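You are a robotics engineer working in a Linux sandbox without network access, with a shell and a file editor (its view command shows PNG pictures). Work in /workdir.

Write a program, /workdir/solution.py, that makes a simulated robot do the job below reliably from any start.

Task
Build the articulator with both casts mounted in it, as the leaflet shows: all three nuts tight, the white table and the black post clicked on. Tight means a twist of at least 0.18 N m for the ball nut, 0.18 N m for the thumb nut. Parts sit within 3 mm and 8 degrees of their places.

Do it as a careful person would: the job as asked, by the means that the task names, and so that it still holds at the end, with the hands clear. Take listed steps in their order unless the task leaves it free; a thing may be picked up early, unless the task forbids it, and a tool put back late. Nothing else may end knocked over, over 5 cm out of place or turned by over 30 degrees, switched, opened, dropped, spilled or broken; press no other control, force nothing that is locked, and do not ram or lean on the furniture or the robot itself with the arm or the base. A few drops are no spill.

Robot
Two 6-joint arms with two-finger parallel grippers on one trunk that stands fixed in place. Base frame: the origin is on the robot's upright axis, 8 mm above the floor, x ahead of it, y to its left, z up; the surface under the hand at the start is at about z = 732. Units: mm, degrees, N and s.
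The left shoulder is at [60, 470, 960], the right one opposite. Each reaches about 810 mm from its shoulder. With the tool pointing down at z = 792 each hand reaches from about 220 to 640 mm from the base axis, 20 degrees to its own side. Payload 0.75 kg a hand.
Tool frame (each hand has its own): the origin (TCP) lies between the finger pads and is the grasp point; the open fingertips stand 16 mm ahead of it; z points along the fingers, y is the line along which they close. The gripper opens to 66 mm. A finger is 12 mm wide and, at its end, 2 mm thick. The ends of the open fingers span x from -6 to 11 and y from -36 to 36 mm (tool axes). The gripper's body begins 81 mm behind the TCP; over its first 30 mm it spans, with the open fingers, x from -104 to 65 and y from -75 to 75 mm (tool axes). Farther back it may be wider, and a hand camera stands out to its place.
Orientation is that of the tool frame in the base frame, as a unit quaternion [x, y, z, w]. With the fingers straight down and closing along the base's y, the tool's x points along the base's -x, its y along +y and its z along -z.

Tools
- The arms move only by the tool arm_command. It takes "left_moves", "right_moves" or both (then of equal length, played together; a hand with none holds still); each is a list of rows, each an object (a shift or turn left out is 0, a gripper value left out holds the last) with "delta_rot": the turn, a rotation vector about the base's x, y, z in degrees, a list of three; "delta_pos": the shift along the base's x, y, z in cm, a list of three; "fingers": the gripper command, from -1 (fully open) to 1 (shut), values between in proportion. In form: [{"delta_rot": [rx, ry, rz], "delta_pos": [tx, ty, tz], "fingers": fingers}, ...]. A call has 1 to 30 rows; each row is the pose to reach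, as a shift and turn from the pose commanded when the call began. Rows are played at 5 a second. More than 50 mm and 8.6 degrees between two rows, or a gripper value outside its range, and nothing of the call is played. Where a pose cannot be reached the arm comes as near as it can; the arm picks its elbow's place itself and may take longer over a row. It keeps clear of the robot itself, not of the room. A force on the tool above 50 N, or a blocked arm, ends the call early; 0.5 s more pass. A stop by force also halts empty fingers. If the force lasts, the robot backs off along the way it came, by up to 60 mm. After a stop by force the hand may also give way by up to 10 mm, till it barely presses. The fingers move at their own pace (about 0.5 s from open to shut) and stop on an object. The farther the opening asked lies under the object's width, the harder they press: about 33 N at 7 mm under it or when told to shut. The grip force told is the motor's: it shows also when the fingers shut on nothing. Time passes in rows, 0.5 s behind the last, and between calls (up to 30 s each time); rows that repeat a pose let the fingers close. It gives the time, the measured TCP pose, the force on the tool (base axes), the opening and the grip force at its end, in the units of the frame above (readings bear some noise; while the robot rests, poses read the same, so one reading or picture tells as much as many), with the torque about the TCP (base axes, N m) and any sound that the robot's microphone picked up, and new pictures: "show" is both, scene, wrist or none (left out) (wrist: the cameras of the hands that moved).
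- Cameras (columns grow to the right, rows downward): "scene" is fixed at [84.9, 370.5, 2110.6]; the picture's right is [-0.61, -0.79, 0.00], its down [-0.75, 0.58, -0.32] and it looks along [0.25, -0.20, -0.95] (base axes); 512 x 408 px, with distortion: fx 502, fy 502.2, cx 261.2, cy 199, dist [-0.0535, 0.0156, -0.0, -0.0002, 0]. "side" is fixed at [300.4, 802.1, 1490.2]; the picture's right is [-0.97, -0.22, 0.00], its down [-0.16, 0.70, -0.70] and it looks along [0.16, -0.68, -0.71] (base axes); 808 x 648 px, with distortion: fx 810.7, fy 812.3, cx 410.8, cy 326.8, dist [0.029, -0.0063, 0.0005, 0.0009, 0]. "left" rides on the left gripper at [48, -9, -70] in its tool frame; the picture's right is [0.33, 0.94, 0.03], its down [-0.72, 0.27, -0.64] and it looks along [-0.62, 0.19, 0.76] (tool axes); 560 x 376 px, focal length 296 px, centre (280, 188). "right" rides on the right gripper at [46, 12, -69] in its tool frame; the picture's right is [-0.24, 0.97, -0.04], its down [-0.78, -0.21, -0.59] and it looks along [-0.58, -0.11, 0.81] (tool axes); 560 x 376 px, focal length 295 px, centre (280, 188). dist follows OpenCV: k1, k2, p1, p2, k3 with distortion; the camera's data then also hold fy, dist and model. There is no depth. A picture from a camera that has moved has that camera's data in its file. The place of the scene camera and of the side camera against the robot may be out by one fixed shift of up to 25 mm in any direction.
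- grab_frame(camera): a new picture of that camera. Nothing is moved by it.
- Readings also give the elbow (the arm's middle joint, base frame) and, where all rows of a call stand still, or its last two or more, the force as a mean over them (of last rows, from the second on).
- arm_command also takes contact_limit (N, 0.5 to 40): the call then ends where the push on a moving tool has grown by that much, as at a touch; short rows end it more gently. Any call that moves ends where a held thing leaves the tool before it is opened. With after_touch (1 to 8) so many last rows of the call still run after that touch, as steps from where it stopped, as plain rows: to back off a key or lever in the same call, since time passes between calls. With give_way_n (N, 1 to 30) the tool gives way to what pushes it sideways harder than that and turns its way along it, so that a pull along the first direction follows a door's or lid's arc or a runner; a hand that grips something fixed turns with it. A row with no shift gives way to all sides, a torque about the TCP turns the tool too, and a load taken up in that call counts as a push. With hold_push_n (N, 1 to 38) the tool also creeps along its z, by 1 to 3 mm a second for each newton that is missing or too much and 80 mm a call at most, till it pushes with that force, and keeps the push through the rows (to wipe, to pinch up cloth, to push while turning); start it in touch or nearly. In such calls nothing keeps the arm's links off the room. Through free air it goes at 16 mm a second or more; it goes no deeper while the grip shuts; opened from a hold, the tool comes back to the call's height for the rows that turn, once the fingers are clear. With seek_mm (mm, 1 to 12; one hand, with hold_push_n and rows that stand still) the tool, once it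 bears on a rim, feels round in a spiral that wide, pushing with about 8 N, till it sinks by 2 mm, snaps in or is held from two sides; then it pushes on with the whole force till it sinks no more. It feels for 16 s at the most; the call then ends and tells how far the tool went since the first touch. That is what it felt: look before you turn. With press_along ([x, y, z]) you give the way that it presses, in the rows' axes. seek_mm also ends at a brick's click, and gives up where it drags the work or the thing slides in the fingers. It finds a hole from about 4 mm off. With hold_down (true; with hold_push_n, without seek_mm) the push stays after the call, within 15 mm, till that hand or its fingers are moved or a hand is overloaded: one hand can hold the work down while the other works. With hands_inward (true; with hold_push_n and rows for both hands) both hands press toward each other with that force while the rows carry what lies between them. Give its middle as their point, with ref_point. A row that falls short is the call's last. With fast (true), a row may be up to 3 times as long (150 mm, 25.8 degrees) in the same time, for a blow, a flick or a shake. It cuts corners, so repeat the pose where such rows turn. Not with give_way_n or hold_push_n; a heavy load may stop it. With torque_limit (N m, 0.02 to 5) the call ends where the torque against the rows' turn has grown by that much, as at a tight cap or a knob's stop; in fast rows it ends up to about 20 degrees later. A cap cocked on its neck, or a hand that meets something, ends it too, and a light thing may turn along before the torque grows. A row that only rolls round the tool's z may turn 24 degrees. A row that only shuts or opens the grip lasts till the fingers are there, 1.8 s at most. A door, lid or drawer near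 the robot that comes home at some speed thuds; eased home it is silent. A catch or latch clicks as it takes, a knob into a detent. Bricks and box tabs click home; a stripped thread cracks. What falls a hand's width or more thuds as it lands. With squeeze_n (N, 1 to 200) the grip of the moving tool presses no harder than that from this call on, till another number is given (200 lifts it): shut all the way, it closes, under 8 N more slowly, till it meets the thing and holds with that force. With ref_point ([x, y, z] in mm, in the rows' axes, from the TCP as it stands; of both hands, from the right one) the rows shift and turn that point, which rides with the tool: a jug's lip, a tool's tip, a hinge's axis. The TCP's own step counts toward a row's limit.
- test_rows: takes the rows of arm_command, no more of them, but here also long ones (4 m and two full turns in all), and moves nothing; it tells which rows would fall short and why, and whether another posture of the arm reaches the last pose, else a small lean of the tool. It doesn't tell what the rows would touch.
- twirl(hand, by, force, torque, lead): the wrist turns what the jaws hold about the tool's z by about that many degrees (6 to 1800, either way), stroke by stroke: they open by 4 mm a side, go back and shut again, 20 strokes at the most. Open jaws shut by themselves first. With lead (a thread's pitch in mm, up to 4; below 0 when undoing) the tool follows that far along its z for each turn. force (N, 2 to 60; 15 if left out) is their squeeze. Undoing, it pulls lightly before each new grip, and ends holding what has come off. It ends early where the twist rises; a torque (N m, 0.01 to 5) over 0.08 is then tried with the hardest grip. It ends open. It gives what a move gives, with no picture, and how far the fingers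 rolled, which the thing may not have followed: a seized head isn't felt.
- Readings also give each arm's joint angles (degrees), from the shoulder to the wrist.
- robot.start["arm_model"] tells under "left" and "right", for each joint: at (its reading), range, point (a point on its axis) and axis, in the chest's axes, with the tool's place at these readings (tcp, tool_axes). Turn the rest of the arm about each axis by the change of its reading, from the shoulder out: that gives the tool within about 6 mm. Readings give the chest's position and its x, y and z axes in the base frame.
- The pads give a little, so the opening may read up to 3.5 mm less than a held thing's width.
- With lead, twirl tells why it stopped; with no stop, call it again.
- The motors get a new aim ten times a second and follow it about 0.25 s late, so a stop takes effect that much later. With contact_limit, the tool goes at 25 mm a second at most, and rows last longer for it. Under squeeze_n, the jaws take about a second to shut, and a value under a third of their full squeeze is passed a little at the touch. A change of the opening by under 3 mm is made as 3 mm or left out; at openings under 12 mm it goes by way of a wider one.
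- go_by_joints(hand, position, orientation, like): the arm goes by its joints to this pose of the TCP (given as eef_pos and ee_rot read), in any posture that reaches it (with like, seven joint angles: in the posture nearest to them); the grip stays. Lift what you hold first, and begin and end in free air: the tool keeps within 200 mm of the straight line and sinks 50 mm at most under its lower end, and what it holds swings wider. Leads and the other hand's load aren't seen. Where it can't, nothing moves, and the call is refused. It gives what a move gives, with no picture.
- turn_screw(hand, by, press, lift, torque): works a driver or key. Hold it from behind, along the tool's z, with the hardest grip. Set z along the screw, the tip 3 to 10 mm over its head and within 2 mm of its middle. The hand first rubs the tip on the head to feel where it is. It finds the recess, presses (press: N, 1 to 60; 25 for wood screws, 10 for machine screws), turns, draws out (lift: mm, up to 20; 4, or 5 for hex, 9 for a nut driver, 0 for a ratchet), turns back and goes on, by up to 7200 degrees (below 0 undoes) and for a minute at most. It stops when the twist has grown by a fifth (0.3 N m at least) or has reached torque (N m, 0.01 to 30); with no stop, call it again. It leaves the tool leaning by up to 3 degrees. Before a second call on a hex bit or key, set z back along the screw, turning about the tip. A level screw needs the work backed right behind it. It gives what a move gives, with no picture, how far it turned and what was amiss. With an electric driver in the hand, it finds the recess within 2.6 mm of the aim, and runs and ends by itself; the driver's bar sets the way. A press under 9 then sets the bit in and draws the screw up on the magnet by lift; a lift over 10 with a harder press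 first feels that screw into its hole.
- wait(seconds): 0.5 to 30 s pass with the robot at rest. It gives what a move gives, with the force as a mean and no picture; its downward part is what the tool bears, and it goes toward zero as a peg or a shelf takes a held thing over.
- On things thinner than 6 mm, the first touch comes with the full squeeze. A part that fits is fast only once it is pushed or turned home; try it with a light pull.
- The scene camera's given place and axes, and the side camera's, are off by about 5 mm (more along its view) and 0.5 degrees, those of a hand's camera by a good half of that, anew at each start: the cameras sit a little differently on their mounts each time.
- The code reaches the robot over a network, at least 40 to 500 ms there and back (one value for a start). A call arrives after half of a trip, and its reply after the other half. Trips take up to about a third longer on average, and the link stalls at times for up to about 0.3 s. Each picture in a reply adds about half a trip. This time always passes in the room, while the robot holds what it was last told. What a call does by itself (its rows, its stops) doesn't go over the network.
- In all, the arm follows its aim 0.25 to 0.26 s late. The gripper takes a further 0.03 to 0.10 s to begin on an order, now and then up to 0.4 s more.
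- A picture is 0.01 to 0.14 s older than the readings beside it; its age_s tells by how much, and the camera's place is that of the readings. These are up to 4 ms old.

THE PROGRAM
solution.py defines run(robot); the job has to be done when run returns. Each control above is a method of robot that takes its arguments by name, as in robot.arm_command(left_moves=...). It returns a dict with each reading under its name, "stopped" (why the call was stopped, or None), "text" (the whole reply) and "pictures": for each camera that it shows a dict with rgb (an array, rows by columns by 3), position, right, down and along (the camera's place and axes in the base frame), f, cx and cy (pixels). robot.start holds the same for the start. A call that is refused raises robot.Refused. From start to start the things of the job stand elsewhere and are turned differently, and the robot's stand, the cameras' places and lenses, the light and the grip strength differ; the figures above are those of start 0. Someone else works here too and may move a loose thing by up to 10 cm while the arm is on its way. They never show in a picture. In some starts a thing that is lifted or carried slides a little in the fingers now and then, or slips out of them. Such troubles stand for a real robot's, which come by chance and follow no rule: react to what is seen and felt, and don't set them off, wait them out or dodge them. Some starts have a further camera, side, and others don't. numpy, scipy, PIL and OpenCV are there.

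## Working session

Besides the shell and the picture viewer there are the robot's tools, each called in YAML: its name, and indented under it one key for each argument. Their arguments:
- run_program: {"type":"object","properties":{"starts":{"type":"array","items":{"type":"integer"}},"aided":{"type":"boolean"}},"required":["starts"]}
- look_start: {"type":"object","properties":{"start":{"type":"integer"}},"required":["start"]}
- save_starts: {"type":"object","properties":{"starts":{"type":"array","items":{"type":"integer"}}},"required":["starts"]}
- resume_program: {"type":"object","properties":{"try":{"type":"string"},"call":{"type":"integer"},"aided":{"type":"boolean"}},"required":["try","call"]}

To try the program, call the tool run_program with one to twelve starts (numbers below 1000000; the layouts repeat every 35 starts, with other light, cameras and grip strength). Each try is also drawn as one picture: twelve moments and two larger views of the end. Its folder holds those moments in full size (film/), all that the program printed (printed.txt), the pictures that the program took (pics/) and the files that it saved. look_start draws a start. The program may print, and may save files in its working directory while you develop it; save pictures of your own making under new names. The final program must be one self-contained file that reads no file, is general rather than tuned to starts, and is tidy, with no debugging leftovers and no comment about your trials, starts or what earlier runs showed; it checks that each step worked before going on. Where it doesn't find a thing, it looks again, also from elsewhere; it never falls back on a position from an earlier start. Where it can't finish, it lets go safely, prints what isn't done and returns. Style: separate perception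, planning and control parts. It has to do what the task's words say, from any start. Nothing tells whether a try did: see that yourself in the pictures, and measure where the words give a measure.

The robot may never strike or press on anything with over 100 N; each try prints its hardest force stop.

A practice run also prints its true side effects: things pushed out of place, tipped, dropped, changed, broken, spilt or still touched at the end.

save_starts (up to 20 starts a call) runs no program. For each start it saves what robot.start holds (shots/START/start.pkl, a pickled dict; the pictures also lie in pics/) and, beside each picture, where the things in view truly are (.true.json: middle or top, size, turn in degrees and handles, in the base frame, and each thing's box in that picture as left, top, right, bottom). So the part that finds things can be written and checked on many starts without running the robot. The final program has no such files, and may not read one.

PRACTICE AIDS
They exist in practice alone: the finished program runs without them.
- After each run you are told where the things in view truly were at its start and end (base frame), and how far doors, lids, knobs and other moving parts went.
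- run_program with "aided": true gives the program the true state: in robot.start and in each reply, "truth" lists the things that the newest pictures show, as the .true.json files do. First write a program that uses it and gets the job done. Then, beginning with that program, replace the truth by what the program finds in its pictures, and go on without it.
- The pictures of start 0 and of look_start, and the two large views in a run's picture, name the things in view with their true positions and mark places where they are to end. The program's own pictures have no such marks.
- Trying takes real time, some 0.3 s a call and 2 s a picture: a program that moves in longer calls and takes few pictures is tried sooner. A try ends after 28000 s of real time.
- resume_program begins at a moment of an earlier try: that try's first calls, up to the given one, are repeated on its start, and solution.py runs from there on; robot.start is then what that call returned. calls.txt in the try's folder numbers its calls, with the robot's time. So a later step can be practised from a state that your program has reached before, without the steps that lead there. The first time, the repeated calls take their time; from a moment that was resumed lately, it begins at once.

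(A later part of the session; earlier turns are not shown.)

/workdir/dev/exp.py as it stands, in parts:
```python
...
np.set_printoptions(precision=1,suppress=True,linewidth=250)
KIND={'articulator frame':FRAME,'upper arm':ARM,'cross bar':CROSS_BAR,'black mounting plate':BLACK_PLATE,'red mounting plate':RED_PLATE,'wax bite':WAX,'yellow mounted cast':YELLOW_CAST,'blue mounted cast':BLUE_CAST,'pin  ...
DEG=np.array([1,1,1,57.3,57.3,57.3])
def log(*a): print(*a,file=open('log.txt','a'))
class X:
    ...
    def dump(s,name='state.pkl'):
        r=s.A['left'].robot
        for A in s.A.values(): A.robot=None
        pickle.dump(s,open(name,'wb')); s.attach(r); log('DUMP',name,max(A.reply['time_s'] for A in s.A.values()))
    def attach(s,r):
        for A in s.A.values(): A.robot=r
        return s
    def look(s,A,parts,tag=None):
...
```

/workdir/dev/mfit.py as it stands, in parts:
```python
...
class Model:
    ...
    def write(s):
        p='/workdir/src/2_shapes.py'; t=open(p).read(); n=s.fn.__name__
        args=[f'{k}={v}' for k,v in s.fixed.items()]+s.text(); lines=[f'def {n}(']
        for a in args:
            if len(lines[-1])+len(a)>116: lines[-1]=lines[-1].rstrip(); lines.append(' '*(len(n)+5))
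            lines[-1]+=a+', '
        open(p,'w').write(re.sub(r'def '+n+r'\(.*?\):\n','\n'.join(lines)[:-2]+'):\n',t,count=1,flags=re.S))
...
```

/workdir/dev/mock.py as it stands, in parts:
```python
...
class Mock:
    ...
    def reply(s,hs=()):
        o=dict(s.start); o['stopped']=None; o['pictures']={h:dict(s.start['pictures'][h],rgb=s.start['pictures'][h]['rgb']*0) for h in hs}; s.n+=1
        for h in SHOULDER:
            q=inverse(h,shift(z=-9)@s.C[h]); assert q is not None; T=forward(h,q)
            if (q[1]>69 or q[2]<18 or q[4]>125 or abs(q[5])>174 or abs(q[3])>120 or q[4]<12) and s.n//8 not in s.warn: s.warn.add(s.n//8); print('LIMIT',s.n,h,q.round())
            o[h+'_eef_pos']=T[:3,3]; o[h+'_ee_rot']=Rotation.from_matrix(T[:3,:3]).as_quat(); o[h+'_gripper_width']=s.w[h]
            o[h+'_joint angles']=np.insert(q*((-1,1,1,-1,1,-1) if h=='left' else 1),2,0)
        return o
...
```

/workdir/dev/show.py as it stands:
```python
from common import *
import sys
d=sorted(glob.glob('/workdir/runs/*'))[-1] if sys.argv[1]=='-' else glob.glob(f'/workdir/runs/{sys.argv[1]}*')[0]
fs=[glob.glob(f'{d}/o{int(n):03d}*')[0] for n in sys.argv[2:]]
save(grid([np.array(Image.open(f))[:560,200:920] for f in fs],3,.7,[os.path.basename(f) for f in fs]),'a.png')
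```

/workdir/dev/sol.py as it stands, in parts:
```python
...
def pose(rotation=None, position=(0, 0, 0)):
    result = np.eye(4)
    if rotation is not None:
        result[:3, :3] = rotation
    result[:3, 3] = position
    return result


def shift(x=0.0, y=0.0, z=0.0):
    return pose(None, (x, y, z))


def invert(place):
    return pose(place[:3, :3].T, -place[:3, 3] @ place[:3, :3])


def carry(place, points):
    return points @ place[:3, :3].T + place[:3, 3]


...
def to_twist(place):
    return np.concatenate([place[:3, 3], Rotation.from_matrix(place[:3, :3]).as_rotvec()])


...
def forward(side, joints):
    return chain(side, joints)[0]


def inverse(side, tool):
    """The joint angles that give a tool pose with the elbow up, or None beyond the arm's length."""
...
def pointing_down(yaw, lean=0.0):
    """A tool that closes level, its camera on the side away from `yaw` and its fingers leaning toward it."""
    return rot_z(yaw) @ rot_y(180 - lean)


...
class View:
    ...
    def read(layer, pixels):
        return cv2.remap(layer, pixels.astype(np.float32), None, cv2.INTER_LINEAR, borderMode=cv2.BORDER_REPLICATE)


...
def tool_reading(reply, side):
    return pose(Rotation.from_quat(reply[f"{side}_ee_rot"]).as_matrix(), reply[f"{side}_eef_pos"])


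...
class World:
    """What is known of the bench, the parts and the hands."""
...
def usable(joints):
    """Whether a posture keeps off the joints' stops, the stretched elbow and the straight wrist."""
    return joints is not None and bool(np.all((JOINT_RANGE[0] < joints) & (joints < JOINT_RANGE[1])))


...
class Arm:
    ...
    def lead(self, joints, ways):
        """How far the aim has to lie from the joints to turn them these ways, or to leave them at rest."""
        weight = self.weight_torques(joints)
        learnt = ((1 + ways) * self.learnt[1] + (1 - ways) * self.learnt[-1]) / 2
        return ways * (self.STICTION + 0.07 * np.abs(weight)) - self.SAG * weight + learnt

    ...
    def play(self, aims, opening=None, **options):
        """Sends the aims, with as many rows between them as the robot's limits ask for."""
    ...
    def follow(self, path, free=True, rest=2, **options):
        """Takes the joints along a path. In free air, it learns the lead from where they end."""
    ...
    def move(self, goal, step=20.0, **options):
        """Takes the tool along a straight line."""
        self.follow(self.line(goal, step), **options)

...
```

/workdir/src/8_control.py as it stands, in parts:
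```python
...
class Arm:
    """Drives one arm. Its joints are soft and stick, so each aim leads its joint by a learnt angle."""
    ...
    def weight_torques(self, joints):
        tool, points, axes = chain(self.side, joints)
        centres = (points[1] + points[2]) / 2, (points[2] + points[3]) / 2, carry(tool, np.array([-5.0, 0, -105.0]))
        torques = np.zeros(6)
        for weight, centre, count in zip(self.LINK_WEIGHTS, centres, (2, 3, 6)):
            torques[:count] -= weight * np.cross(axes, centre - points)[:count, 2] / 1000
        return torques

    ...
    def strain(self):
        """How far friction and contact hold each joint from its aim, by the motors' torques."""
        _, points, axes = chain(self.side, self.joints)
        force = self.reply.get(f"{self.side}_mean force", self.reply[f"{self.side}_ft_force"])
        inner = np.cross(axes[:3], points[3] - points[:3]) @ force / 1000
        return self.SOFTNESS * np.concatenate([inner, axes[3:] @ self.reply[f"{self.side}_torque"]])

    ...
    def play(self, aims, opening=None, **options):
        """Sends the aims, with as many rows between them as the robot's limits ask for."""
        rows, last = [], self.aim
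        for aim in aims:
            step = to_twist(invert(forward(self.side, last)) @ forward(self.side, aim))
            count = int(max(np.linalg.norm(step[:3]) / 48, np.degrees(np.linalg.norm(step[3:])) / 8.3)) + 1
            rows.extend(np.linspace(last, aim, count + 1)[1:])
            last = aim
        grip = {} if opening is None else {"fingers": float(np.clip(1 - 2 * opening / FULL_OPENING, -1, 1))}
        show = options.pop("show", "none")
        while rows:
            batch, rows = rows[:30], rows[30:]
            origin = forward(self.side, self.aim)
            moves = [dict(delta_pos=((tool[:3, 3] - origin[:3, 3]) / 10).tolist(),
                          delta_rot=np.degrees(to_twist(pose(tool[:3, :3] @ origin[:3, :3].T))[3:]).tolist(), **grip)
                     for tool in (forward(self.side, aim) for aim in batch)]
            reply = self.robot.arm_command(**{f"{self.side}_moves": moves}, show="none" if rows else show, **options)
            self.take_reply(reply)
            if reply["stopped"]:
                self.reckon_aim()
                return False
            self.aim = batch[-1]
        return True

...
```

```bash
cd /workdir; cat runs/014_start0/calls.txt | tail -42; cat runs/014_start0/log.txt | cut -c1-260 | tail -30; cd dev; rm -f ../view/a.png; python show.py 014 26 30 31 33
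```

```text
48 120.1 s arm_command
49 121.5 s arm_command
50 123.7 s arm_command
51 125.0 s arm_command
52 127.9 s arm_command
53 130.1 s arm_command
54 132.7 s arm_command
55 135.3 s arm_command
56 136.8 s arm_command
57 139.6 s arm_command
58 141.8 s arm_command
59 143.8 s arm_command
60 145.8 s arm_command
61 148.3 s arm_command
62 150.3 s arm_command
63 151.7 s arm_command
64 153.7 s arm_command
65 155.4 s arm_command
66 157.2 s arm_command
67 158.6 s arm_command
68 160.8 s arm_command
69 162.5 s arm_command
70 165.5 s arm_command
71 167.7 s arm_command
72 170.3 s arm_command
73 172.9 s arm_command
74 174.3 s arm_command
75 177.2 s arm_command
76 179.6 s arm_command
77 181.4 s arm_command
78 183.4 s arm_command
79 185.8 s arm_command
80 187.9 s arm_command
81 189.3 s arm_command
82 190.9 s arm_command
83 192.7 s arm_command
84 263.9 s twirl
85 264.9 s arm_command
86 289.2 s twirl
87 290.2 s arm_command
88 317.6 s twirl
89 318.6 s arm_command
 at miss [ 0.1 -0.7 -0.5] rot [ 0.1 -0.  -0. ] F [-1.3  2.7  3.3] w 44.6 g 0.0 
 shut miss [ 0.4 -0.5 -0.5] rot [ 0. -0.  0.] F [-6.4  8.5  3.7] w 23.8 g 32.8 
 look 26 shut  ball nut:q0.49 s0.83 d[-0.1  0.5  0.1  0.8 -0.5  0.5]
  true ball nut [337.0, 74.0, 746.0] 117.0 0 believed [336.8  74.5 746.4] 117.7 0.9
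 look 27 lift  ball nut:q0.49 s0.85 d[ 0.1  0.2  0.   0.4 -0.4 -0.4]
  true ball nut [338.0, 74.0, 795.0] 117.0 0 believed [337.4  73.5 795.5] 117.3 1.8
 look 28 above  frame:none cross bar:q0.80 s0.54 d[ 0.1  0.   0.4 -0.7  0.2 -0.1] ball nut:q0.55 s0.82 d[-0.  -0.1 -0.3 -0.1  0.5 -0.1]
 look 29 close  frame:none cross bar:none ball nut:q0.53 s0.81 d[-0.   0.   0.   0.1 -0.1 -0.1]
  true ball nut [509.0, 137.0, 849.0] 102.0 1 believed [507.6 137.9 850.2] 102.4 0.2
 set miss [-0.3  0.1 -0.3] rot [ 0.   0.1 -0. ] F [ 9.1 -6.9 -3.9] w 23.8 g 32.9 
 down 6 miss [-1.3  1.5  6.9] rot [ 0.   0.3 -0.1] F [ 2. -1. 10.] w 23.6 g 33.1 
  true ball nut [508.0, 136.0, 844.0] 102.0 0 believed [506.9 137.3 844.9] 102.3 0.3
 down 2 miss [-0.9  1.1  7. ] rot [ 0.   0.2 -0.1] F [-12.7  10.3   4.8] w 23.6 g 33.3 
  true ball nut [509.0, 136.0, 844.0] 102.0 0 believed [507.2 136.9 845. ] 102.3 0.2
 look 30 down 
DUMP s2.pkl 192.7
time_s: 263.9 | left_eef_pos: [508.6, 131.3, 855.9] | left_ee_rot: [0.996, -0.09, 0.016, 0.012] | left_ft_force: [-6.4, 4.7, -1.3] | left_mean force: [-6.55, 4.2, -1.67] | left_torque: [-0.12, -0.25, 0.02] | left_gripper_width: 58.0 | left_grip_force: 0.0 | le
 look 31 tw 
  true ball nut [513.0, 135.0, 843.0] -113.0 0 believed [509.7 136.4 850.7] -51.4 2.0
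  true frame [449.0, 91.0, 782.0] -99.0 0 believed [446.   88.9 782.7] -96.4 0.0
time_s: 289.2 | left_eef_pos: [509.7, 131.5, 856.9] | left_ee_rot: [0.632, 0.774, 0.0, 0.022] | left_ft_force: [-2.6, 1.9, 0.0] | left_mean force: [-3.17, 2.5, -0.71] | left_torque: [-0.07, -0.11, -0.03] | left_gripper_width: 38.0 | left_grip_force: 0.0 | left
 look 32 tw 
  true ball nut [511.0, 135.0, 843.0] -123.0 0 believed [509.9 137.2 851.7] 60.3 1.2
  true frame [448.0, 91.0, 782.0] -99.0 0 believed [446.   88.9 782.7] -96.4 0.0
time_s: 317.6 | left_eef_pos: [509.1, 130.4, 857.2] | left_ee_rot: [0.959, -0.281, 0.022, 0.004] | left_ft_force: [-3.0, 2.5, 0.3] | left_torque: [-0.08, -0.06, 0.02] | left_gripper_width: 20.2 | left_grip_force: 12.2 | left_joint angles: [37.3, 47.3, 0.0, 54.
 look 33 tw 
  true ball nut [511.0, 136.0, 843.0] -165.0 0 believed [511.2 135.9 852.4] -73.7 2.7
  true frame [448.0, 91.0, 782.0] -99.0 0 believed [446.   88.9 782.7] -96.4 0.0
{}
DUMP s3.pkl 318.6
```

View /workdir/view/a.png

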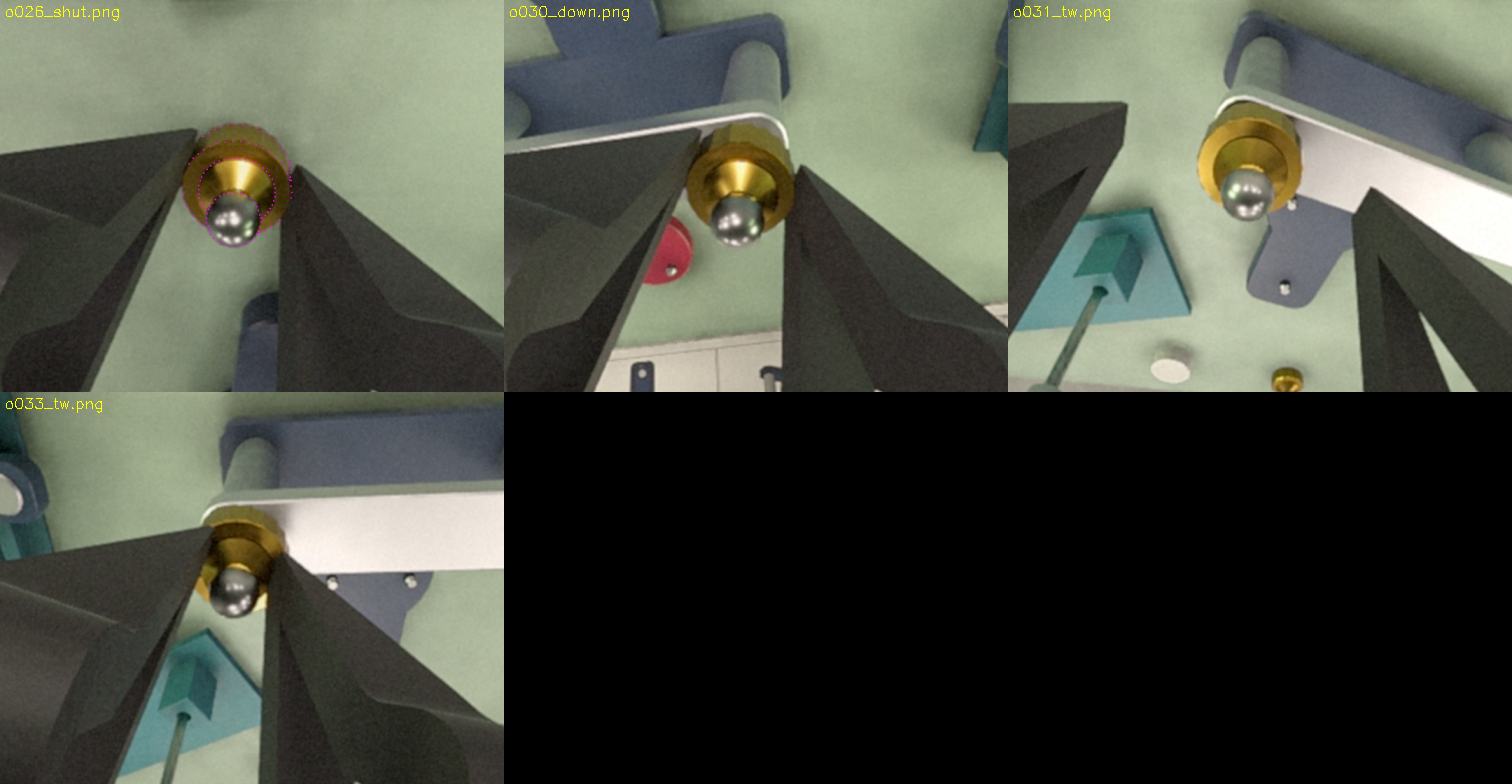

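```bash
cd /workdir; cat > solution.py <<'E'
import sys; sys.path.insert(0,'/workdir/dev')
from exp import *
def run(robot):
    x=pickle.load(open('/workdir/runs/014_start0/s2.pkl','rb')).attach(robot); A=x.A['left']; B=x.A['right']
    n=x.P['ball nut'][0]; F=x.P['frame'][0]
    def rep(tag):
        r=A.reply; T={t['name']:t for t in r.get('truth',[]) if t['centre'][2]>770}
        log(tag,r['time_s'],'q',A.joints,'tip',carry(A.tool,np.array([0,0,17.])),'F',r['left_ft_force'],'T',r['left_torque'],'w',A.opening,r['stopped'],[(T[k]['centre'],T[k]['yaw'],T[k].get('tilt')) for k in ('ball nut','articulator frame') if k in T],r['text'].split('chest axes')[-1][60:400].replace('\n','|')[:200] if 'sound' in r['text'] or 'heard' in r['text'] else '')
    def roll(to,**kw):
        a=A.aim.copy(); a[5]=to; A.play([a,a],show='wrist',**kw)
    rep('start'); log(A.reply['text'])
    for k in range(3):
        for to in np.linspace(A.aim[5],165,4)[1:]:
            roll(to); rep('turn')
        x.look(A,[],'turned')
        if k==2: break
        pressed=A.aim.copy(); G=A.tool
        A.play([A.joints+A.lead(A.joints,np.zeros(6))]*2); A.play([A.aim]*2,opening=36,show='wrist'); rep('open')
        roll(-165); rep('back'); A.play([A.aim]*2,opening=0,show='wrist'); rep('shut')
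        A.move(shift(z=-4)@A.tool,3,free=False,show='wrist'); rep('press')
    log(A.reply['text'])
    x.dump('s3.pkl')
E
cat lg; cat build.sh
```

```text
cat $(ls -d /workdir/runs/* | tail -1)/log.txt | cut -c1-${1:-220}
#!/bin/bash
cd /workdir && cat src/[0-9]*.py > dev/sol.py && python -c "import ast;ast.parse(open('dev/sol.py').read())"
```

resume_program:
  try: "014_start0"
  call: 83
  aided: true

```text
start 0: the program crashed; ended at 204 s after 6 calls; force stops 0; side effects: none; picture: runs/015_start0/film.png
truly, at the start (base frame, mm): articulator frame middle [446.0, 88.0, 782.0], turned -96.0 degrees; column middle [417.0, 413.0, 765.0], turned -156.0 degrees; column middle [331.0, 430.0, 765.0], turned -33.0 degrees; cross bar middle [581.0, 294.0, 753.0], turned 71.0 degrees; black mounting plate middle [574.0, -53.0, 740.0], turned -112.0 degrees; yellow mounted cast middle [635.0, -157.0, 751.0], turned -31.0 degrees; wax bite middle [536.0, -166.0, 752.0], turned -98.0 degrees; blue mounted cast middle [371.0, -95.0, 754.0], turned 174.0 degrees; red mounting plate middle [589.0, 48.0, 747.0], turned -54.0 degrees; upper arm middle [484.0, 305.0, 758.0], turned -104.0 degrees; incisal pin middle [397.0, 198.0, 797.0], turned -70.0 degrees; ball nut middle [337.0, 75.0, 746.0], turned 117.0 degrees; ball nut middle [286.0, 73.0, 746.0], turned -61.0 degrees; pin table middle [290.0, 163.0, 739.0], turned 175.0 degrees; thumb nut middle [450.0, -74.0, 740.0], turned 59.0 degrees; prop post middle [542.0, 405.0, 739.0], turned 141.0 degrees
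truly, at the end (base frame, mm): articulator frame middle [449.0, 89.0, 782.0], turned -98.0 degrees; column middle [497.0, 28.0, 781.0], turned -161.0 degrees; column middle [512.0, 135.0, 781.0], turned -51.0 degrees; cross bar middle [505.0, 81.0, 819.0], turned 82.0 degrees; black mounting plate middle [574.0, -53.0, 740.0], turned -112.0 degrees; yellow mounted cast middle [635.0, -157.0, 751.0], turned -31.0 degrees; wax bite middle [536.0, -166.0, 752.0], turned -98.0 degrees; blue mounted cast middle [371.0, -95.0, 754.0], turned 174.0 degrees; red mounting plate middle [589.0, 48.0, 747.0], turned -54.0 degrees; upper arm middle [484.0, 305.0, 758.0], turned -104.0 degrees; incisal pin middle [397.0, 198.0, 797.0], turned -70.0 degrees; ball nut middle [512.0, 134.0, 844.0], turned -64.0 degrees; ball nut middle [286.0, 73.0, 746.0], turned -61.0 degrees; pin table middle [290.0, 163.0, 739.0], turned 175.0 degrees; thumb nut middle [450.0, -74.0, 740.0], turned 59.0 degrees; prop post middle [542.0, 405.0, 739.0], turned 141.0 degrees
Traceback (most recent call last):
  File "solution.py", line 19, in run
    roll(-165); rep('back'); A.play([A.aim]*2,opening=0,show='wrist'); rep('shut')
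    ~~~~^^^^^^
  File "solution.py", line 10, in roll
    a=A.aim.copy(); a[5]=to; A.play([a,a],show='wrist',**kw)
                             ~~~~~~^^^^^^^^^^^^^^^^^^^^^^^^^
  File "/workdir/dev/sol.py", line 909, in play
    reply = self.robot.arm_command(**{f"{self.side}_moves": moves}, show="none" if rows else show, **options)
Refused: row 1 steps farther than a row can; nothing moved
```

```bash
cd /workdir; ./lg 330
```

```text
start 192.7 q [-37.   46.8  57.   -0.3  73.2  -0.3] tip [508.1 136.5 833.5] F [-12.7, 10.3, 4.8] T [0.16, 0.34, -0.01] w 23.6 None [([509.0, 136.0, 844.0], 102.0, 0), ([447.0, 89.0, 783.0], -96.0, 0)] 
time_s: 192.7
left_eef_pos: [507.3, 131.6, 850.2]
left_ee_rot: [0.314, 0.949, -0.011, 0.024]
left_ft_force: [-12.7, 10.3, 4.8]
left_mean force: [-11.93, 10.71, 5.93]
left_torque: [0.16, 0.34, -0.01]
left_gripper_width: 23.6
left_grip_force: 33.3
left_joint angles: [37.0, 46.8, 0.0, 57.0, 0.3, 73.2, 0.3]
left_elbow: [267.0, 313.9, 1122.0]
right_eef_pos: [331.7, -474.1, 999.4]
right_ee_rot: [0.001, 1.0, -0.012, -0.001]
right_ft_force: [7.0, 0.2, -0.6]
right_mean force: [7.66, 0.17, 0.51]
right_torque: [-0.05, -0.2, 0.03]
right_gripper_width: 66.1
right_grip_force: 0.1
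right_joint angles: [0.1, -15.0, 0.0, 117.7, -1.4, 77.5, 0.5]
right_elbow: [40.0, -469.9, 1264.9]
left joints allow a turn about the tool's z of: [170.0, -170.0]
chest position: [0.1, 0.1, 959.9]
chest axes: [[1.0, 0.0, 0.0001], [0.0, 1.0, 0.0], [-0.0001, 0.0, 1.0]]
turn 195.2 q [-37.1  46.8  57.1   0.   72.3  54.2] tip [510.8 135.  833.3] F [-4.1, 4.4, 9.1] T [0.01, 0.09, 0.03] w 23.6 None [([511.0, 135.0, 844.0], 46.0, 0), ([448.0, 89.0, 783.0], -98.0, 0)] 
turn 197.8 q [-37.   46.7  57.4  -0.1  71.9 109.5] tip [511.  134.9 833.1] F [-4.2, 4.4, 5.8] T [0.08, 0.05, 0.02] w 23.6 None [([512.0, 134.0, 844.0], -9.0, 0), ([449.0, 89.0, 783.0], -98.0, 0)] 
turn 200.3 q [-36.9  46.8  57.4  -0.4  71.9 164.5] tip [511.1 135.  832.5] F [-3.5, 5.1, 4.7] T [-0.12, 0.31, 0.04] w 23.6 None [([512.0, 134.0, 844.0], -64.0, 0), ([449.0, 89.0, 782.0], -98.0, 0)] 
 look 31 turned 
open 203.4 q [-36.8  46.3  58.4  -0.6  70.9 164.7] tip [510.7 135.4 831.1] F [3.5, -1.9, 0.6] T [-0.01, 0.09, -0.03] w 35.6 None [([512.0, 134.0, 844.0], -64.0, 0), ([449.0, 89.0, 782.0], -98.0, 0)] 
```

```bash
cd /workdir; python - <<'E'
import re
s=open('src/8_control.py').read()
s=s.replace("""        rows, last = [], self.aim
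        for aim in aims:
            step = to_twist(invert(forward(self.side, last)) @ forward(self.side, aim))
            count = int(max(np.linalg.norm(step[:3]) / 48, np.degrees(np.linalg.norm(step[3:])) / 8.3)) + 1
""","""        rows, last = [], self.aim
        for aim in aims:
            step = to_twist(invert(forward(self.side, last)) @ forward(self.side, aim))
            turn = max(np.degrees(np.linalg.norm(step[3:])), abs(aim[5] - last[5]))
            count = int(max(np.linalg.norm(step[:3]) / 48, turn / 8.3) / (3 if options.get("fast") else 1)) + 1
""")
open('src/8_control.py','w').write(s)
E
./build.sh; cp solution.py dev/e_screw.py; cat > solution.py <<'E'
import sys; sys.path.insert(0,'/workdir/dev')
from exp import *
def run(robot):
    W=World(robot.start); np.set_printoptions(precision=2)
    for h in W.hands:
        A=Arm(robot,W.hands[h]); q=A.joints
        log(h,'start',q,'sum',q[1]+q[2]+q[4],'strain',A.strain(),'sag',A.SAG*A.weight_torques(q))
        T=tool_reading(robot.start,h); A.aim=inverse(h,pose(pointing_down(0),T[:3,3]))
        for r in (-160,-80,0,80,160,0):
            a=A.aim.copy(); a[5]=r; A.play([a,a,a,a],fast=True)
            rec=A.joints-A.strain(); Z=forward(h,rec)
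            log(r,A.reply['time_s'],'q-aim',A.joints-A.aim,'rec-aim',rec-A.aim,'z',np.degrees(Z[:2,2]),Z[:3,3]-forward(h,A.aim)[:3,3])
E
```

```text
(no output)
```

run_program:
  starts: [0,1]
  aided: true

```text
start 0: the program ran to its end; ended at 29 s after 12 calls; force stops 0; side effects: none; picture: runs/016_start0/film.png
truly, at the start (base frame, mm): articulator frame middle [446.0, 88.0, 782.0], turned -96.0 degrees; column middle [417.0, 413.0, 765.0], turned -156.0 degrees; column middle [331.0, 430.0, 765.0], turned -33.0 degrees; cross bar middle [581.0, 294.0, 753.0], turned 71.0 degrees; black mounting plate middle [574.0, -53.0, 740.0], turned -112.0 degrees; yellow mounted cast middle [635.0, -157.0, 751.0], turned -31.0 degrees; wax bite middle [536.0, -166.0, 752.0], turned -98.0 degrees; blue mounted cast middle [371.0, -95.0, 754.0], turned 174.0 degrees; red mounting plate middle [589.0, 48.0, 747.0], turned -54.0 degrees; upper arm middle [484.0, 305.0, 758.0], turned -104.0 degrees; incisal pin middle [397.0, 198.0, 797.0], turned -70.0 degrees; ball nut middle [337.0, 75.0, 746.0], turned 117.0 degrees; ball nut middle [286.0, 73.0, 746.0], turned -61.0 degrees; pin table middle [290.0, 163.0, 739.0], turned 175.0 degrees; thumb nut middle [450.0, -74.0, 740.0], turned 59.0 degrees; prop post middle [542.0, 405.0, 739.0], turned 141.0 degrees
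truly, at the end (base frame, mm): articulator frame middle [446.0, 88.0, 782.0], turned -96.0 degrees; column middle [417.0, 413.0, 765.0], turned -156.0 degrees; column middle [331.0, 430.0, 765.0], turned -33.0 degrees; cross bar middle [581.0, 294.0, 753.0], turned 71.0 degrees; black mounting plate middle [574.0, -53.0, 740.0], turned -112.0 degrees; yellow mounted cast middle [635.0, -157.0, 751.0], turned -31.0 degrees; wax bite middle [536.0, -166.0, 752.0], turned -98.0 degrees; blue mounted cast middle [371.0, -95.0, 754.0], turned 174.0 degrees; red mounting plate middle [589.0, 48.0, 747.0], turned -54.0 degrees; upper arm middle [484.0, 305.0, 758.0], turned -104.0 degrees; incisal pin middle [397.0, 198.0, 797.0], turned -70.0 degrees; ball nut middle [337.0, 75.0, 746.0], turned 117.0 degrees; ball nut middle [286.0, 73.0, 746.0], turned -61.0 degrees; pin table middle [290.0, 163.0, 739.0], turned 175.0 degrees; thumb nut middle [450.0, -74.0, 740.0], turned 59.0 degrees; prop post middle [542.0, 405.0, 739.0], turned 141.0 degrees

start 1: the program ran to its end; ended at 30 s after 12 calls; force stops 0; side effects: none; picture: runs/016_start1/film.png
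truly, at the start (base frame, mm): articulator frame middle [367.0, -30.0, 779.0], turned 100.0 degrees; column middle [542.0, 260.0, 763.0], turned -34.0 degrees; column middle [373.0, 332.0, 763.0], turned 28.0 degrees; cross bar middle [624.0, 126.0, 752.0], turned -108.0 degrees; black mounting plate middle [327.0, -159.0, 739.0], turned -138.0 degrees; yellow mounted cast middle [537.0, -10.0, 749.0], turned -7.0 degrees; wax bite middle [326.0, -252.0, 751.0], turned -113.0 degrees; blue mounted cast middle [370.0, -408.0, 752.0], turned 148.0 degrees; red mounting plate middle [457.0, -162.0, 745.0], turned -162.0 degrees; upper arm middle [517.0, 168.0, 757.0], turned -19.0 degrees; incisal pin middle [394.0, 109.0, 793.0], turned -95.0 degrees; ball nut middle [681.0, 228.0, 744.0], turned 68.0 degrees; ball nut middle [439.0, 300.0, 744.0], turned 114.0 degrees; pin table middle [413.0, 190.0, 747.0], turned 178.0 degrees; thumb nut middle [606.0, -100.0, 738.0], turned 1.0 degrees; prop post middle [591.0, -48.0, 738.0], turned -12.0 degrees
truly, at the end (base frame, mm): articulator frame middle [367.0, -30.0, 779.0], turned 100.0 degrees; column middle [542.0, 260.0, 763.0], turned -34.0 degrees; column middle [373.0, 332.0, 763.0], turned 28.0 degrees; cross bar middle [624.0, 126.0, 752.0], turned -108.0 degrees; black mounting plate middle [327.0, -159.0, 739.0], turned -138.0 degrees; yellow mounted cast middle [537.0, -10.0, 749.0], turned -7.0 degrees; wax bite middle [326.0, -252.0, 751.0], turned -113.0 degrees; blue mounted cast middle [370.0, -408.0, 752.0], turned 148.0 degrees; red mounting plate middle [457.0, -162.0, 745.0], turned -162.0 degrees; upper arm middle [517.0, 168.0, 757.0], turned -19.0 degrees; incisal pin middle [394.0, 109.0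, 793.0], turned -95.0 degrees; ball nut middle [681.0, 228.0, 744.0], turned 68.0 degrees; ball nut middle [439.0, 300.0, 744.0], turned 114.0 degrees; pin table middle [413.0, 190.0, 747.0], turned 178.0 degrees; thumb nut middle [606.0, -100.0, 738.0], turned 1.0 degrees; prop post middle [591.0, -48.0, 738.0], turned -12.0 degrees
```

```bash
cd /workdir; cat runs/016*/log.txt
```

```text
left start [-38.99   1.33  82.09   0.    97.17 -38.8 ] sum 180.59215799650423 strain [-0.04  0.08  0.01  0.   -0.02 -0.06] sag [ 0.    0.86  0.47 -0.02  0.01  0.  ]
-160 2.3 q-aim [-0.22  0.35 -0.6   0.4   1.29  0.3 ] rec-aim [-0.29  0.6  -1.09  0.22  1.65  0.22] z [-0.76  0.91] [-1.6  -0.07  1.88]
-80 4.5 q-aim [-0.21  0.34 -0.58  0.3   0.91  0.  ] rec-aim [-0.12  0.4  -0.28  0.42  0.64  0.03] z [-0.32  0.8 ] [ 0.05  0.84 -1.05]
0 6.8 q-aim [ 0.08  0.36 -0.59 -0.3   0.89 -0.1 ] rec-aim [ 0.09  0.64 -0.49 -0.2   0.83 -0.04] z [-0.89  0.47] [-0.08 -0.09 -1.52]
80 9.0 q-aim [ 0.18  0.36 -0.68 -0.4   1.4   0.2 ] rec-aim [ 0.2   0.48 -0.94 -0.28  1.36  0.14] z [-0.88  0.35] [-0.56  0.79  1.87]
160 11.2 q-aim [ 0.01  0.37 -0.96  0.11  1.7  -0.1 ] rec-aim [-0.07  0.88 -1.41  0.25  1.89  0.02] z [-0.9   1.05] [-0.13  0.61  1.78]
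0 14.0 q-aim [ 0.26  0.36 -0.8  -0.32  0.88  0.8 ] rec-aim [ 0.36  0.45 -0.39 -0.51  0.55  0.93] z [-0.79 -0.01] [ 0.51  0.26 -0.79]
right start [ 62.1   28.52  49.61   0.1  102.6   62.  ] sum 180.73791827066813 strain [ 0.04 -0.12 -0.07 -0.    0.05  0.  ] sag [ 0.    1.29  0.46  0.03  0.01 -0.  ]
-160 17.2 q-aim [ 0.09  1.44 -3.33 -0.39  3.36  0.1 ] rec-aim [ 0.25  1.96 -3.29 -0.51  3.27  0.05] z [-0.46 -1.94] [-0.43  0.    0.23]
-80 19.4 q-aim [ 0.08  1.42 -3.28  0.01  3.22 -0.4 ] rec-aim [-0.02  2.04 -2.89  0.2   2.86 -0.35] z [-1.11 -1.69] [-0.22  0.59 -2.5 ]
0 21.7 q-aim [-0.13  1.43 -1.77  0.5   1.83 -0.5 ] rec-aim [-0.15  1.14 -1.7   0.54  2.08 -0.47] z [-1.17 -1.1 ] [-1.06 -0.8  -0.93]
80 23.9 q-aim [-0.08  1.46 -1.68 -0.12  1.5  -0.4 ] rec-aim [-0.02  0.9  -1.34  0.03  1.19 -0.34] z [-0.38 -0.65] [ 0.35  0.53 -0.8 ]
160 26.1 q-aim [ 0.1   1.43 -2.17 -0.68  2.32 -0.4 ] rec-aim [ 0.18  1.44 -2.56 -0.88  2.49 -0.31] z [ 0.13 -1.6 ] [ 1.29 -0.75  0.94]
0 28.9 q-aim [-0.14  1.43 -2.    0.5   1.7  -0.1 ] rec-aim [-0.25  1.02 -2.08  0.68  2.   -0.28] z [-1.03 -0.52] [-0.29 -0.09  1.98]
left start [-50.66  10.14  83.99   0.02  86.62 -50.6 ] sum 180.75088328406815 strain [-0.    0.23  0.05 -0.04 -0.   -0.03] sag [ 0.    1.01  0.47 -0.02  0.01  0.  ]
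-160 2.4 q-aim [-0.3   0.57 -0.91  0.47  1.59 -0.1 ] rec-aim [-0.38  0.87 -1.49  0.69  1.85 -0.01] z [-0.24  1.4 ] [-0.08 -0.41  1.56]
-80 4.7 q-aim [-0.11  0.56 -0.89  0.22  1.12 -0.3 ] rec-aim [-0.1   0.58 -0.97  0.32  1.32 -0.21] z [-0.34  0.93] [0.22 0.44 0.91]
0 7.1 q-aim [ 0.04  0.56 -0.9  -0.1   1.11  0.2 ] rec-aim [ 0.09  0.61 -0.77 -0.37  1.07  0.23] z [-0.86  0.47] [-0.55 -0.33 -0.32]
80 9.4 q-aim [ 0.12  0.55 -0.88 -0.32  1.43  0.2 ] rec-aim [ 0.17  0.82 -1.4  -0.46  1.75  0.41] z [-1.1   0.61] [-0.16 -0.43  1.46]
160 11.7 q-aim [-0.03  0.55 -1.18  0.11  1.93 -0.1 ] rec-aim [-0.08  1.14 -1.67  0.32  2.16  0.14] z [-0.78  1.47] [0.56 0.24 0.61]
0 14.6 q-aim [ 0.06  0.56 -1.02 -0.29  1.09  0.4 ] rec-aim [ 0.09  0.73 -0.9  -0.05  1.32  0.39] z [-0.77  0.86] [ 0.14  0.53 -0.5 ]
right start [52.59 20.22 70.19 -0.   90.48 52.4 ] sum 180.8933964481874 strain [-0.05 -0.18 -0.06  0.05  0.03 -0.09] sag [ 0.    1.18  0.47  0.02  0.01 -0.  ]
-160 17.9 q-aim [ 0.01  0.69 -1.56 -0.2   2.38  0.3 ] rec-aim [ 0.17  1.29 -1.78 -0.23  2.22  0.18] z [-0.87 -1.52] [-0.53  0.24 -0.97]
-80 20.2 q-aim [-0.06  0.82 -1.74  0.31  2.05 -0.4 ] rec-aim [-0.25  1.05 -1.67  0.54  2.15 -0.22] z [-1.36 -0.88] [-0.23 -0.47  0.43]
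0 22.5 q-aim [-0.1   0.82 -1.36  0.3   1.43 -0.6 ] rec-aim [-0.09  0.78 -1.12  0.43  1.5  -0.6 ] z [-1.04 -0.66] [-0.88  0.08 -0.32]
80 24.8 q-aim [ 0.01  0.83 -1.25 -0.1   1.24 -0.4 ] rec-aim [ 0.07  0.72 -1.15 -0.    1.27 -0.37] z [-0.5  -0.66] [-0.2   0.66  0.33]
160 27.1 q-aim [ 0.09  0.82 -1.4  -0.41  1.98 -0.1 ] rec-aim [ 0.13  0.88 -1.54 -0.45  1.86 -0.04] z [-0.38 -1.23] [ 0.35 -0.46  1.03]
0 30.0 q-aim [-0.18  0.84 -1.41  0.4   1.46  0.1 ] rec-aim [-0.33  0.78 -1.35  0.19  1.71  0.17] z [-0.84 -0.78] [ 1.35 -1.52  0.9 ]
```

```bash
cd /workdir; cat > solution.py <<'E'
import sys; sys.path.insert(0,'/workdir/dev')
from exp import *
def run(robot):
    W=World(robot.start); R=np.random.default_rng(1); D={}
    AA={h:Arm(robot,W.hands[h]) for h in W.hands}
    for h in ('right','left'):
        A=AA[h]; sg=1 if h=='left' else -1; D[h]=L=[]
        def rec(): L.append(dict(aim=A.aim.copy(),q=A.joints.copy(),strain=A.strain(),g=A.weight_torques(A.joints)))
        rec()
        for k in range(22):
            while True:
                q=inverse(h,pose(pointing_down(R.uniform(-180,180),R.uniform(-25,25)),(R.uniform(280,600),sg*R.uniform(60 if h=='left' else 150,480),R.uniform(900,980))))
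                if k==21: q=inverse(h,pose(pointing_down(0),(330,sg*470,1000)))
                if usable(q): break
            A.follow([q],free=False,fast=True,rest=3); rec()
            A.move(shift(z=-20)@A.tool,7,free=False,rest=3); rec()
    pickle.dump(D,open('ctl.pkl','wb'))
E
```

```text
(no output)
```

run_program:
  starts: [0,1,2,3]
  aided: true

```text
start 0: the program crashed; ended at 66 s after 31 calls; force stops 0; side effects: none; picture: runs/017_start0/film.png
truly, at the start (base frame, mm): articulator frame middle [446.0, 88.0, 782.0], turned -96.0 degrees; column middle [417.0, 413.0, 765.0], turned -156.0 degrees; column middle [331.0, 430.0, 765.0], turned -33.0 degrees; cross bar middle [581.0, 294.0, 753.0], turned 71.0 degrees; black mounting plate middle [574.0, -53.0, 740.0], turned -112.0 degrees; yellow mounted cast middle [635.0, -157.0, 751.0], turned -31.0 degrees; wax bite middle [536.0, -166.0, 752.0], turned -98.0 degrees; blue mounted cast middle [371.0, -95.0, 754.0], turned 174.0 degrees; red mounting plate middle [589.0, 48.0, 747.0], turned -54.0 degrees; upper arm middle [484.0, 305.0, 758.0], turned -104.0 degrees; incisal pin middle [397.0, 198.0, 797.0], turned -70.0 degrees; ball nut middle [337.0, 75.0, 746.0], turned 117.0 degrees; ball nut middle [286.0, 73.0, 746.0], turned -61.0 degrees; pin table middle [290.0, 163.0, 739.0], turned 175.0 degrees; thumb nut middle [450.0, -74.0, 740.0], turned 59.0 degrees; prop post middle [542.0, 405.0, 739.0], turned 141.0 degrees
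truly, at the end (base frame, mm): articulator frame middle [446.0, 88.0, 782.0], turned -96.0 degrees; column middle [417.0, 413.0, 765.0], turned -156.0 degrees; column middle [331.0, 430.0, 765.0], turned -33.0 degrees; cross bar middle [581.0, 294.0, 753.0], turned 71.0 degrees; black mounting plate middle [574.0, -53.0, 740.0], turned -112.0 degrees; yellow mounted cast middle [635.0, -157.0, 751.0], turned -31.0 degrees; wax bite middle [536.0, -166.0, 752.0], turned -98.0 degrees; blue mounted cast middle [371.0, -95.0, 754.0], turned 174.0 degrees; red mounting plate middle [589.0, 48.0, 747.0], turned -54.0 degrees; upper arm middle [484.0, 305.0, 758.0], turned -104.0 degrees; incisal pin middle [397.0, 198.0, 797.0], turned -70.0 degrees; ball nut middle [337.0, 75.0, 746.0], turned 117.0 degrees; ball nut middle [286.0, 73.0, 746.0], turned -61.0 degrees; pin table middle [290.0, 163.0, 739.0], turned 175.0 degrees; thumb nut middle [450.0, -74.0, 740.0], turned 59.0 degrees; prop post middle [542.0, 405.0, 739.0], turned 141.0 degrees
Traceback (most recent call last):
  File "solution.py", line 15, in run
    A.follow([q],free=False,fast=True,rest=3); rec()
    ~~~~~~~~^^^^^^^^^^^^^^^^^^^^^^^^^^^^^^^^^
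  File "/workdir/dev/sol.py", line 924, in follow
    if not self.play(aims + aims[-1:] * rest, **options):
           ~~~~~~~~~^^^^^^^^^^^^^^^^^^^^^^^^^^^^^^^^^^^^
  File "/workdir/dev/sol.py", line 910, in play
    reply = self.robot.arm_command(**{f"{self.side}_moves": moves}, show="none" if rows else show, **options)
Refused: row 1 steps farther than a row can; nothing moved

start 1: the program crashed; ended at 69 s after 31 calls; force stops 0; side effects: none; picture: runs/017_start1/film.png
truly, at the start (base frame, mm): articulator frame middle [367.0, -30.0, 779.0], turned 100.0 degrees; column middle [542.0, 260.0, 763.0], turned -34.0 degrees; column middle [373.0, 332.0, 763.0], turned 28.0 degrees; cross bar middle [624.0, 126.0, 752.0], turned -108.0 degrees; black mounting plate middle [327.0, -159.0, 739.0], turned -138.0 degrees; yellow mounted cast middle [537.0, -10.0, 749.0], turned -7.0 degrees; wax bite middle [326.0, -252.0, 751.0], turned -113.0 degrees; blue mounted cast middle [370.0, -408.0, 752.0], turned 148.0 degrees; red mounting plate middle [457.0, -162.0, 745.0], turned -162.0 degrees; upper arm middle [517.0, 168.0, 757.0], turned -19.0 degrees; incisal pin middle [394.0, 109.0, 793.0], turned -95.0 degrees; ball nut middle [681.0, 228.0, 744.0], turned 68.0 degrees; ball nut middle [439.0, 300.0, 744.0], turned 114.0 degrees; pin table middle [413.0, 190.0, 747.0], turned 178.0 degrees; thumb nut middle [606.0, -100.0, 738.0], turned 1.0 degrees; prop post middle [591.0, -48.0, 738.0], turned -12.0 degrees
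truly, at the end (base frame, mm): articulator frame middle [367.0, -30.0, 779.0], turned 100.0 degrees; column middle [542.0, 260.0, 763.0], turned -34.0 degrees; column middle [373.0, 332.0, 763.0], turned 28.0 degrees; cross bar middle [624.0, 126.0, 752.0], turned -108.0 degrees; black mounting plate middle [327.0, -159.0, 739.0], turned -138.0 degrees; yellow mounted cast middle [537.0, -10.0, 749.0], turned -7.0 degrees; wax bite middle [326.0, -252.0, 751.0], turned -113.0 degrees; blue mounted cast middle [370.0, -408.0, 752.0], turned 148.0 degrees; red mounting plate middle [457.0, -162.0, 745.0], turned -162.0 degrees; upper arm middle [517.0, 168.0, 757.0], turned -19.0 degrees; incisal pin middle [394.0, 109.0, 793.0], turned -95.0 degrees; ball nut middle [681.0, 228.0, 744.0], turned 68.0 degrees; ball nut middle [439.0, 300.0, 744.0], turned 114.0 degrees; pin table middle [413.0, 190.0, 747.0], turned 178.0 degrees; thumb nut middle [606.0, -100.0, 738.0], turned 1.0 degrees; prop post middle [591.0, -48.0, 738.0], turned -12.0 degrees
Traceback (most recent call last):
  File "solution.py", line 15, in run
    A.follow([q],free=False,fast=True,rest=3); rec()
    ~~~~~~~~^^^^^^^^^^^^^^^^^^^^^^^^^^^^^^^^^
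  File "/workdir/dev/sol.py", line 924, in follow
    if not self.play(aims + aims[-1:] * rest, **options):
           ~~~~~~~~~^^^^^^^^^^^^^^^^^^^^^^^^^^^^^^^^^^^^
  File "/workdir/dev/sol.py", line 910, in play
    reply = self.robot.arm_command(**{f"{self.side}_moves": moves}, show="none" if rows else show, **options)
Refused: row 1 steps farther than a row can; nothing moved

start 2: the program crashed; ended at 59 s after 31 calls; force stops 0; side effects: none; picture: runs/017_start2/film.png
truly, at the start (base frame, mm): articulator frame middle [410.0, -40.0, 790.0], turned 92.0 degrees; column middle [423.0, 247.0, 774.0], turned -168.0 degrees; column middle [566.0, -61.0, 774.0], turned 10.0 degrees; cross bar middle [563.0, 117.0, 763.0], turned -115.0 degrees; black mounting plate middle [277.0, -87.0, 750.0], turned 176.0 degrees; yellow mounted cast middle [220.0, -338.0, 760.0], turned -12.0 degrees; wax bite middle [326.0, -268.0, 762.0], turned 71.0 degrees; blue mounted cast middle [468.0, -233.0, 763.0], turned 73.0 degrees; red mounting plate middle [372.0, -417.0, 756.0], turned 10.0 degrees; upper arm middle [465.0, 163.0, 768.0], turned -115.0 degrees; incisal pin middle [332.0, 69.0, 804.0], turned -95.0 degrees; ball nut middle [327.0, 333.0, 755.0], turned 138.0 degrees; ball nut middle [305.0, -33.0, 755.0], turned -7.0 degrees; pin table middle [547.0, 312.0, 749.0], turned -58.0 degrees; thumb nut middle [406.0, 40.0, 750.0], turned -13.0 degrees; prop post middle [567.0, -110.0, 749.0], turned 146.0 degrees
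truly, at the end (base frame, mm): articulator frame middle [410.0, -40.0, 790.0], turned 92.0 degrees; column middle [423.0, 247.0, 774.0], turned -168.0 degrees; column middle [566.0, -61.0, 774.0], turned 10.0 degrees; cross bar middle [563.0, 117.0, 763.0], turned -115.0 degrees; black mounting plate middle [277.0, -87.0, 750.0], turned 176.0 degrees; yellow mounted cast middle [220.0, -338.0, 760.0], turned -12.0 degrees; wax bite middle [326.0, -268.0, 762.0], turned 71.0 degrees; blue mounted cast middle [468.0, -233.0, 763.0], turned 73.0 degrees; red mounting plate middle [372.0, -417.0, 756.0], turned 10.0 degrees; upper arm middle [465.0, 163.0, 768.0], turned -115.0 degrees; incisal pin middle [332.0, 69.0, 804.0], turned -95.0 degrees; ball nut middle [327.0, 333.0, 755.0], turned 138.0 degrees; ball nut middle [305.0, -33.0, 755.0], turned -7.0 degrees; pin table middle [547.0, 312.0, 749.0], turned -58.0 degrees; thumb nut middle [406.0, 40.0, 750.0], turned -13.0 degrees; prop post middle [567.0, -110.0, 749.0], turned 146.0 degrees
Traceback (most recent call last):
  File "solution.py", line 15, in run
    A.follow([q],free=False,fast=True,rest=3); rec()
    ~~~~~~~~^^^^^^^^^^^^^^^^^^^^^^^^^^^^^^^^^
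  File "/workdir/dev/sol.py", line 924, in follow
    if not self.play(aims + aims[-1:] * rest, **options):
           ~~~~~~~~~^^^^^^^^^^^^^^^^^^^^^^^^^^^^^^^^^^^^
  File "/workdir/dev/sol.py", line 910, in play
    reply = self.robot.arm_command(**{f"{self.side}_moves": moves}, show="none" if rows else show, **options)
Refused: row 1 steps farther than a row can; nothing moved

start 3: the program crashed; ended at 0 s after 1 calls; force stops 0; side effects: none; picture: runs/017_start3/film.png
truly, at the start (base frame, mm): articulator frame middle [450.0, -4.0, 797.0], turned -114.0 degrees; column middle [324.0, 23.0, 780.0], turned -101.0 degrees; column middle [357.0, 70.0, 780.0], turned 108.0 degrees; cross bar middle [537.0, 147.0, 766.0], turned 64.0 degrees; black mounting plate middle [307.0, -175.0, 754.0], turned -152.0 degrees; yellow mounted cast middle [268.0, -315.0, 765.0], turned 121.0 degrees; wax bite middle [359.0, -285.0, 767.0], turned -130.0 degrees; blue mounted cast middle [449.0, -346.0, 768.0], turned 20.0 degrees; red mounting plate middle [255.0, -35.0, 760.0], turned 131.0 degrees; upper arm middle [453.0, 188.0, 772.0], turned -115.0 degrees; incisal pin middle [287.0, 125.0, 812.0], turned -100.0 degrees; ball nut middle [326.0, 329.0, 759.0], turned -129.0 degrees; ball nut middle [631.0, 241.0, 759.0], turned 111.0 degrees; pin table middle [426.0, 316.0, 753.0], turned 6.0 degrees; thumb nut middle [356.0, -116.0, 753.0], turned 79.0 degrees; prop post middle [564.0, 129.0, 753.0], turned 159.0 degrees
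truly, at the end (base frame, mm): articulator frame middle [450.0, -4.0, 797.0], turned -114.0 degrees; column middle [324.0, 23.0, 780.0], turned -101.0 degrees; column middle [357.0, 70.0, 780.0], turned 108.0 degrees; cross bar middle [537.0, 147.0, 766.0], turned 64.0 degrees; black mounting plate middle [307.0, -175.0, 754.0], turned -152.0 degrees; yellow mounted cast middle [268.0, -315.0, 765.0], turned 121.0 degrees; wax bite middle [359.0, -285.0, 767.0], turned -130.0 degrees; blue mounted cast middle [449.0, -346.0, 768.0], turned 20.0 degrees; red mounting plate middle [255.0, -35.0, 760.0], turned 131.0 degrees; upper arm middle [453.0, 188.0, 772.0], turned -115.0 degrees; incisal pin middle [287.0, 125.0, 812.0], turned -100.0 degrees; ball nut middle [326.0, 329.0, 759.0], turned -129.0 degrees; ball nut middle [631.0, 241.0, 759.0], turned 111.0 degrees; pin table middle [426.0, 316.0, 753.0], turned 6.0 degrees; thumb nut middle [356.0, -116.0, 753.0], turned 79.0 degrees; prop post middle [564.0, 129.0, 753.0], turned 159.0 degrees
Traceback (most recent call last):
  File "solution.py", line 15, in run
    A.follow([q],free=False,fast=True,rest=3); rec()
    ~~~~~~~~^^^^^^^^^^^^^^^^^^^^^^^^^^^^^^^^^
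  File "/workdir/dev/sol.py", line 924, in follow
    if not self.play(aims + aims[-1:] * rest, **options):
           ~~~~~~~~~^^^^^^^^^^^^^^^^^^^^^^^^^^^^^^^^^^^^
  File "/workdir/dev/sol.py", line 910, in play
    reply = self.robot.arm_command(**{f"{self.side}_moves": moves}, show="none" if rows else show, **options)
Refused: row 1 steps farther than a row can; nothing moved
```

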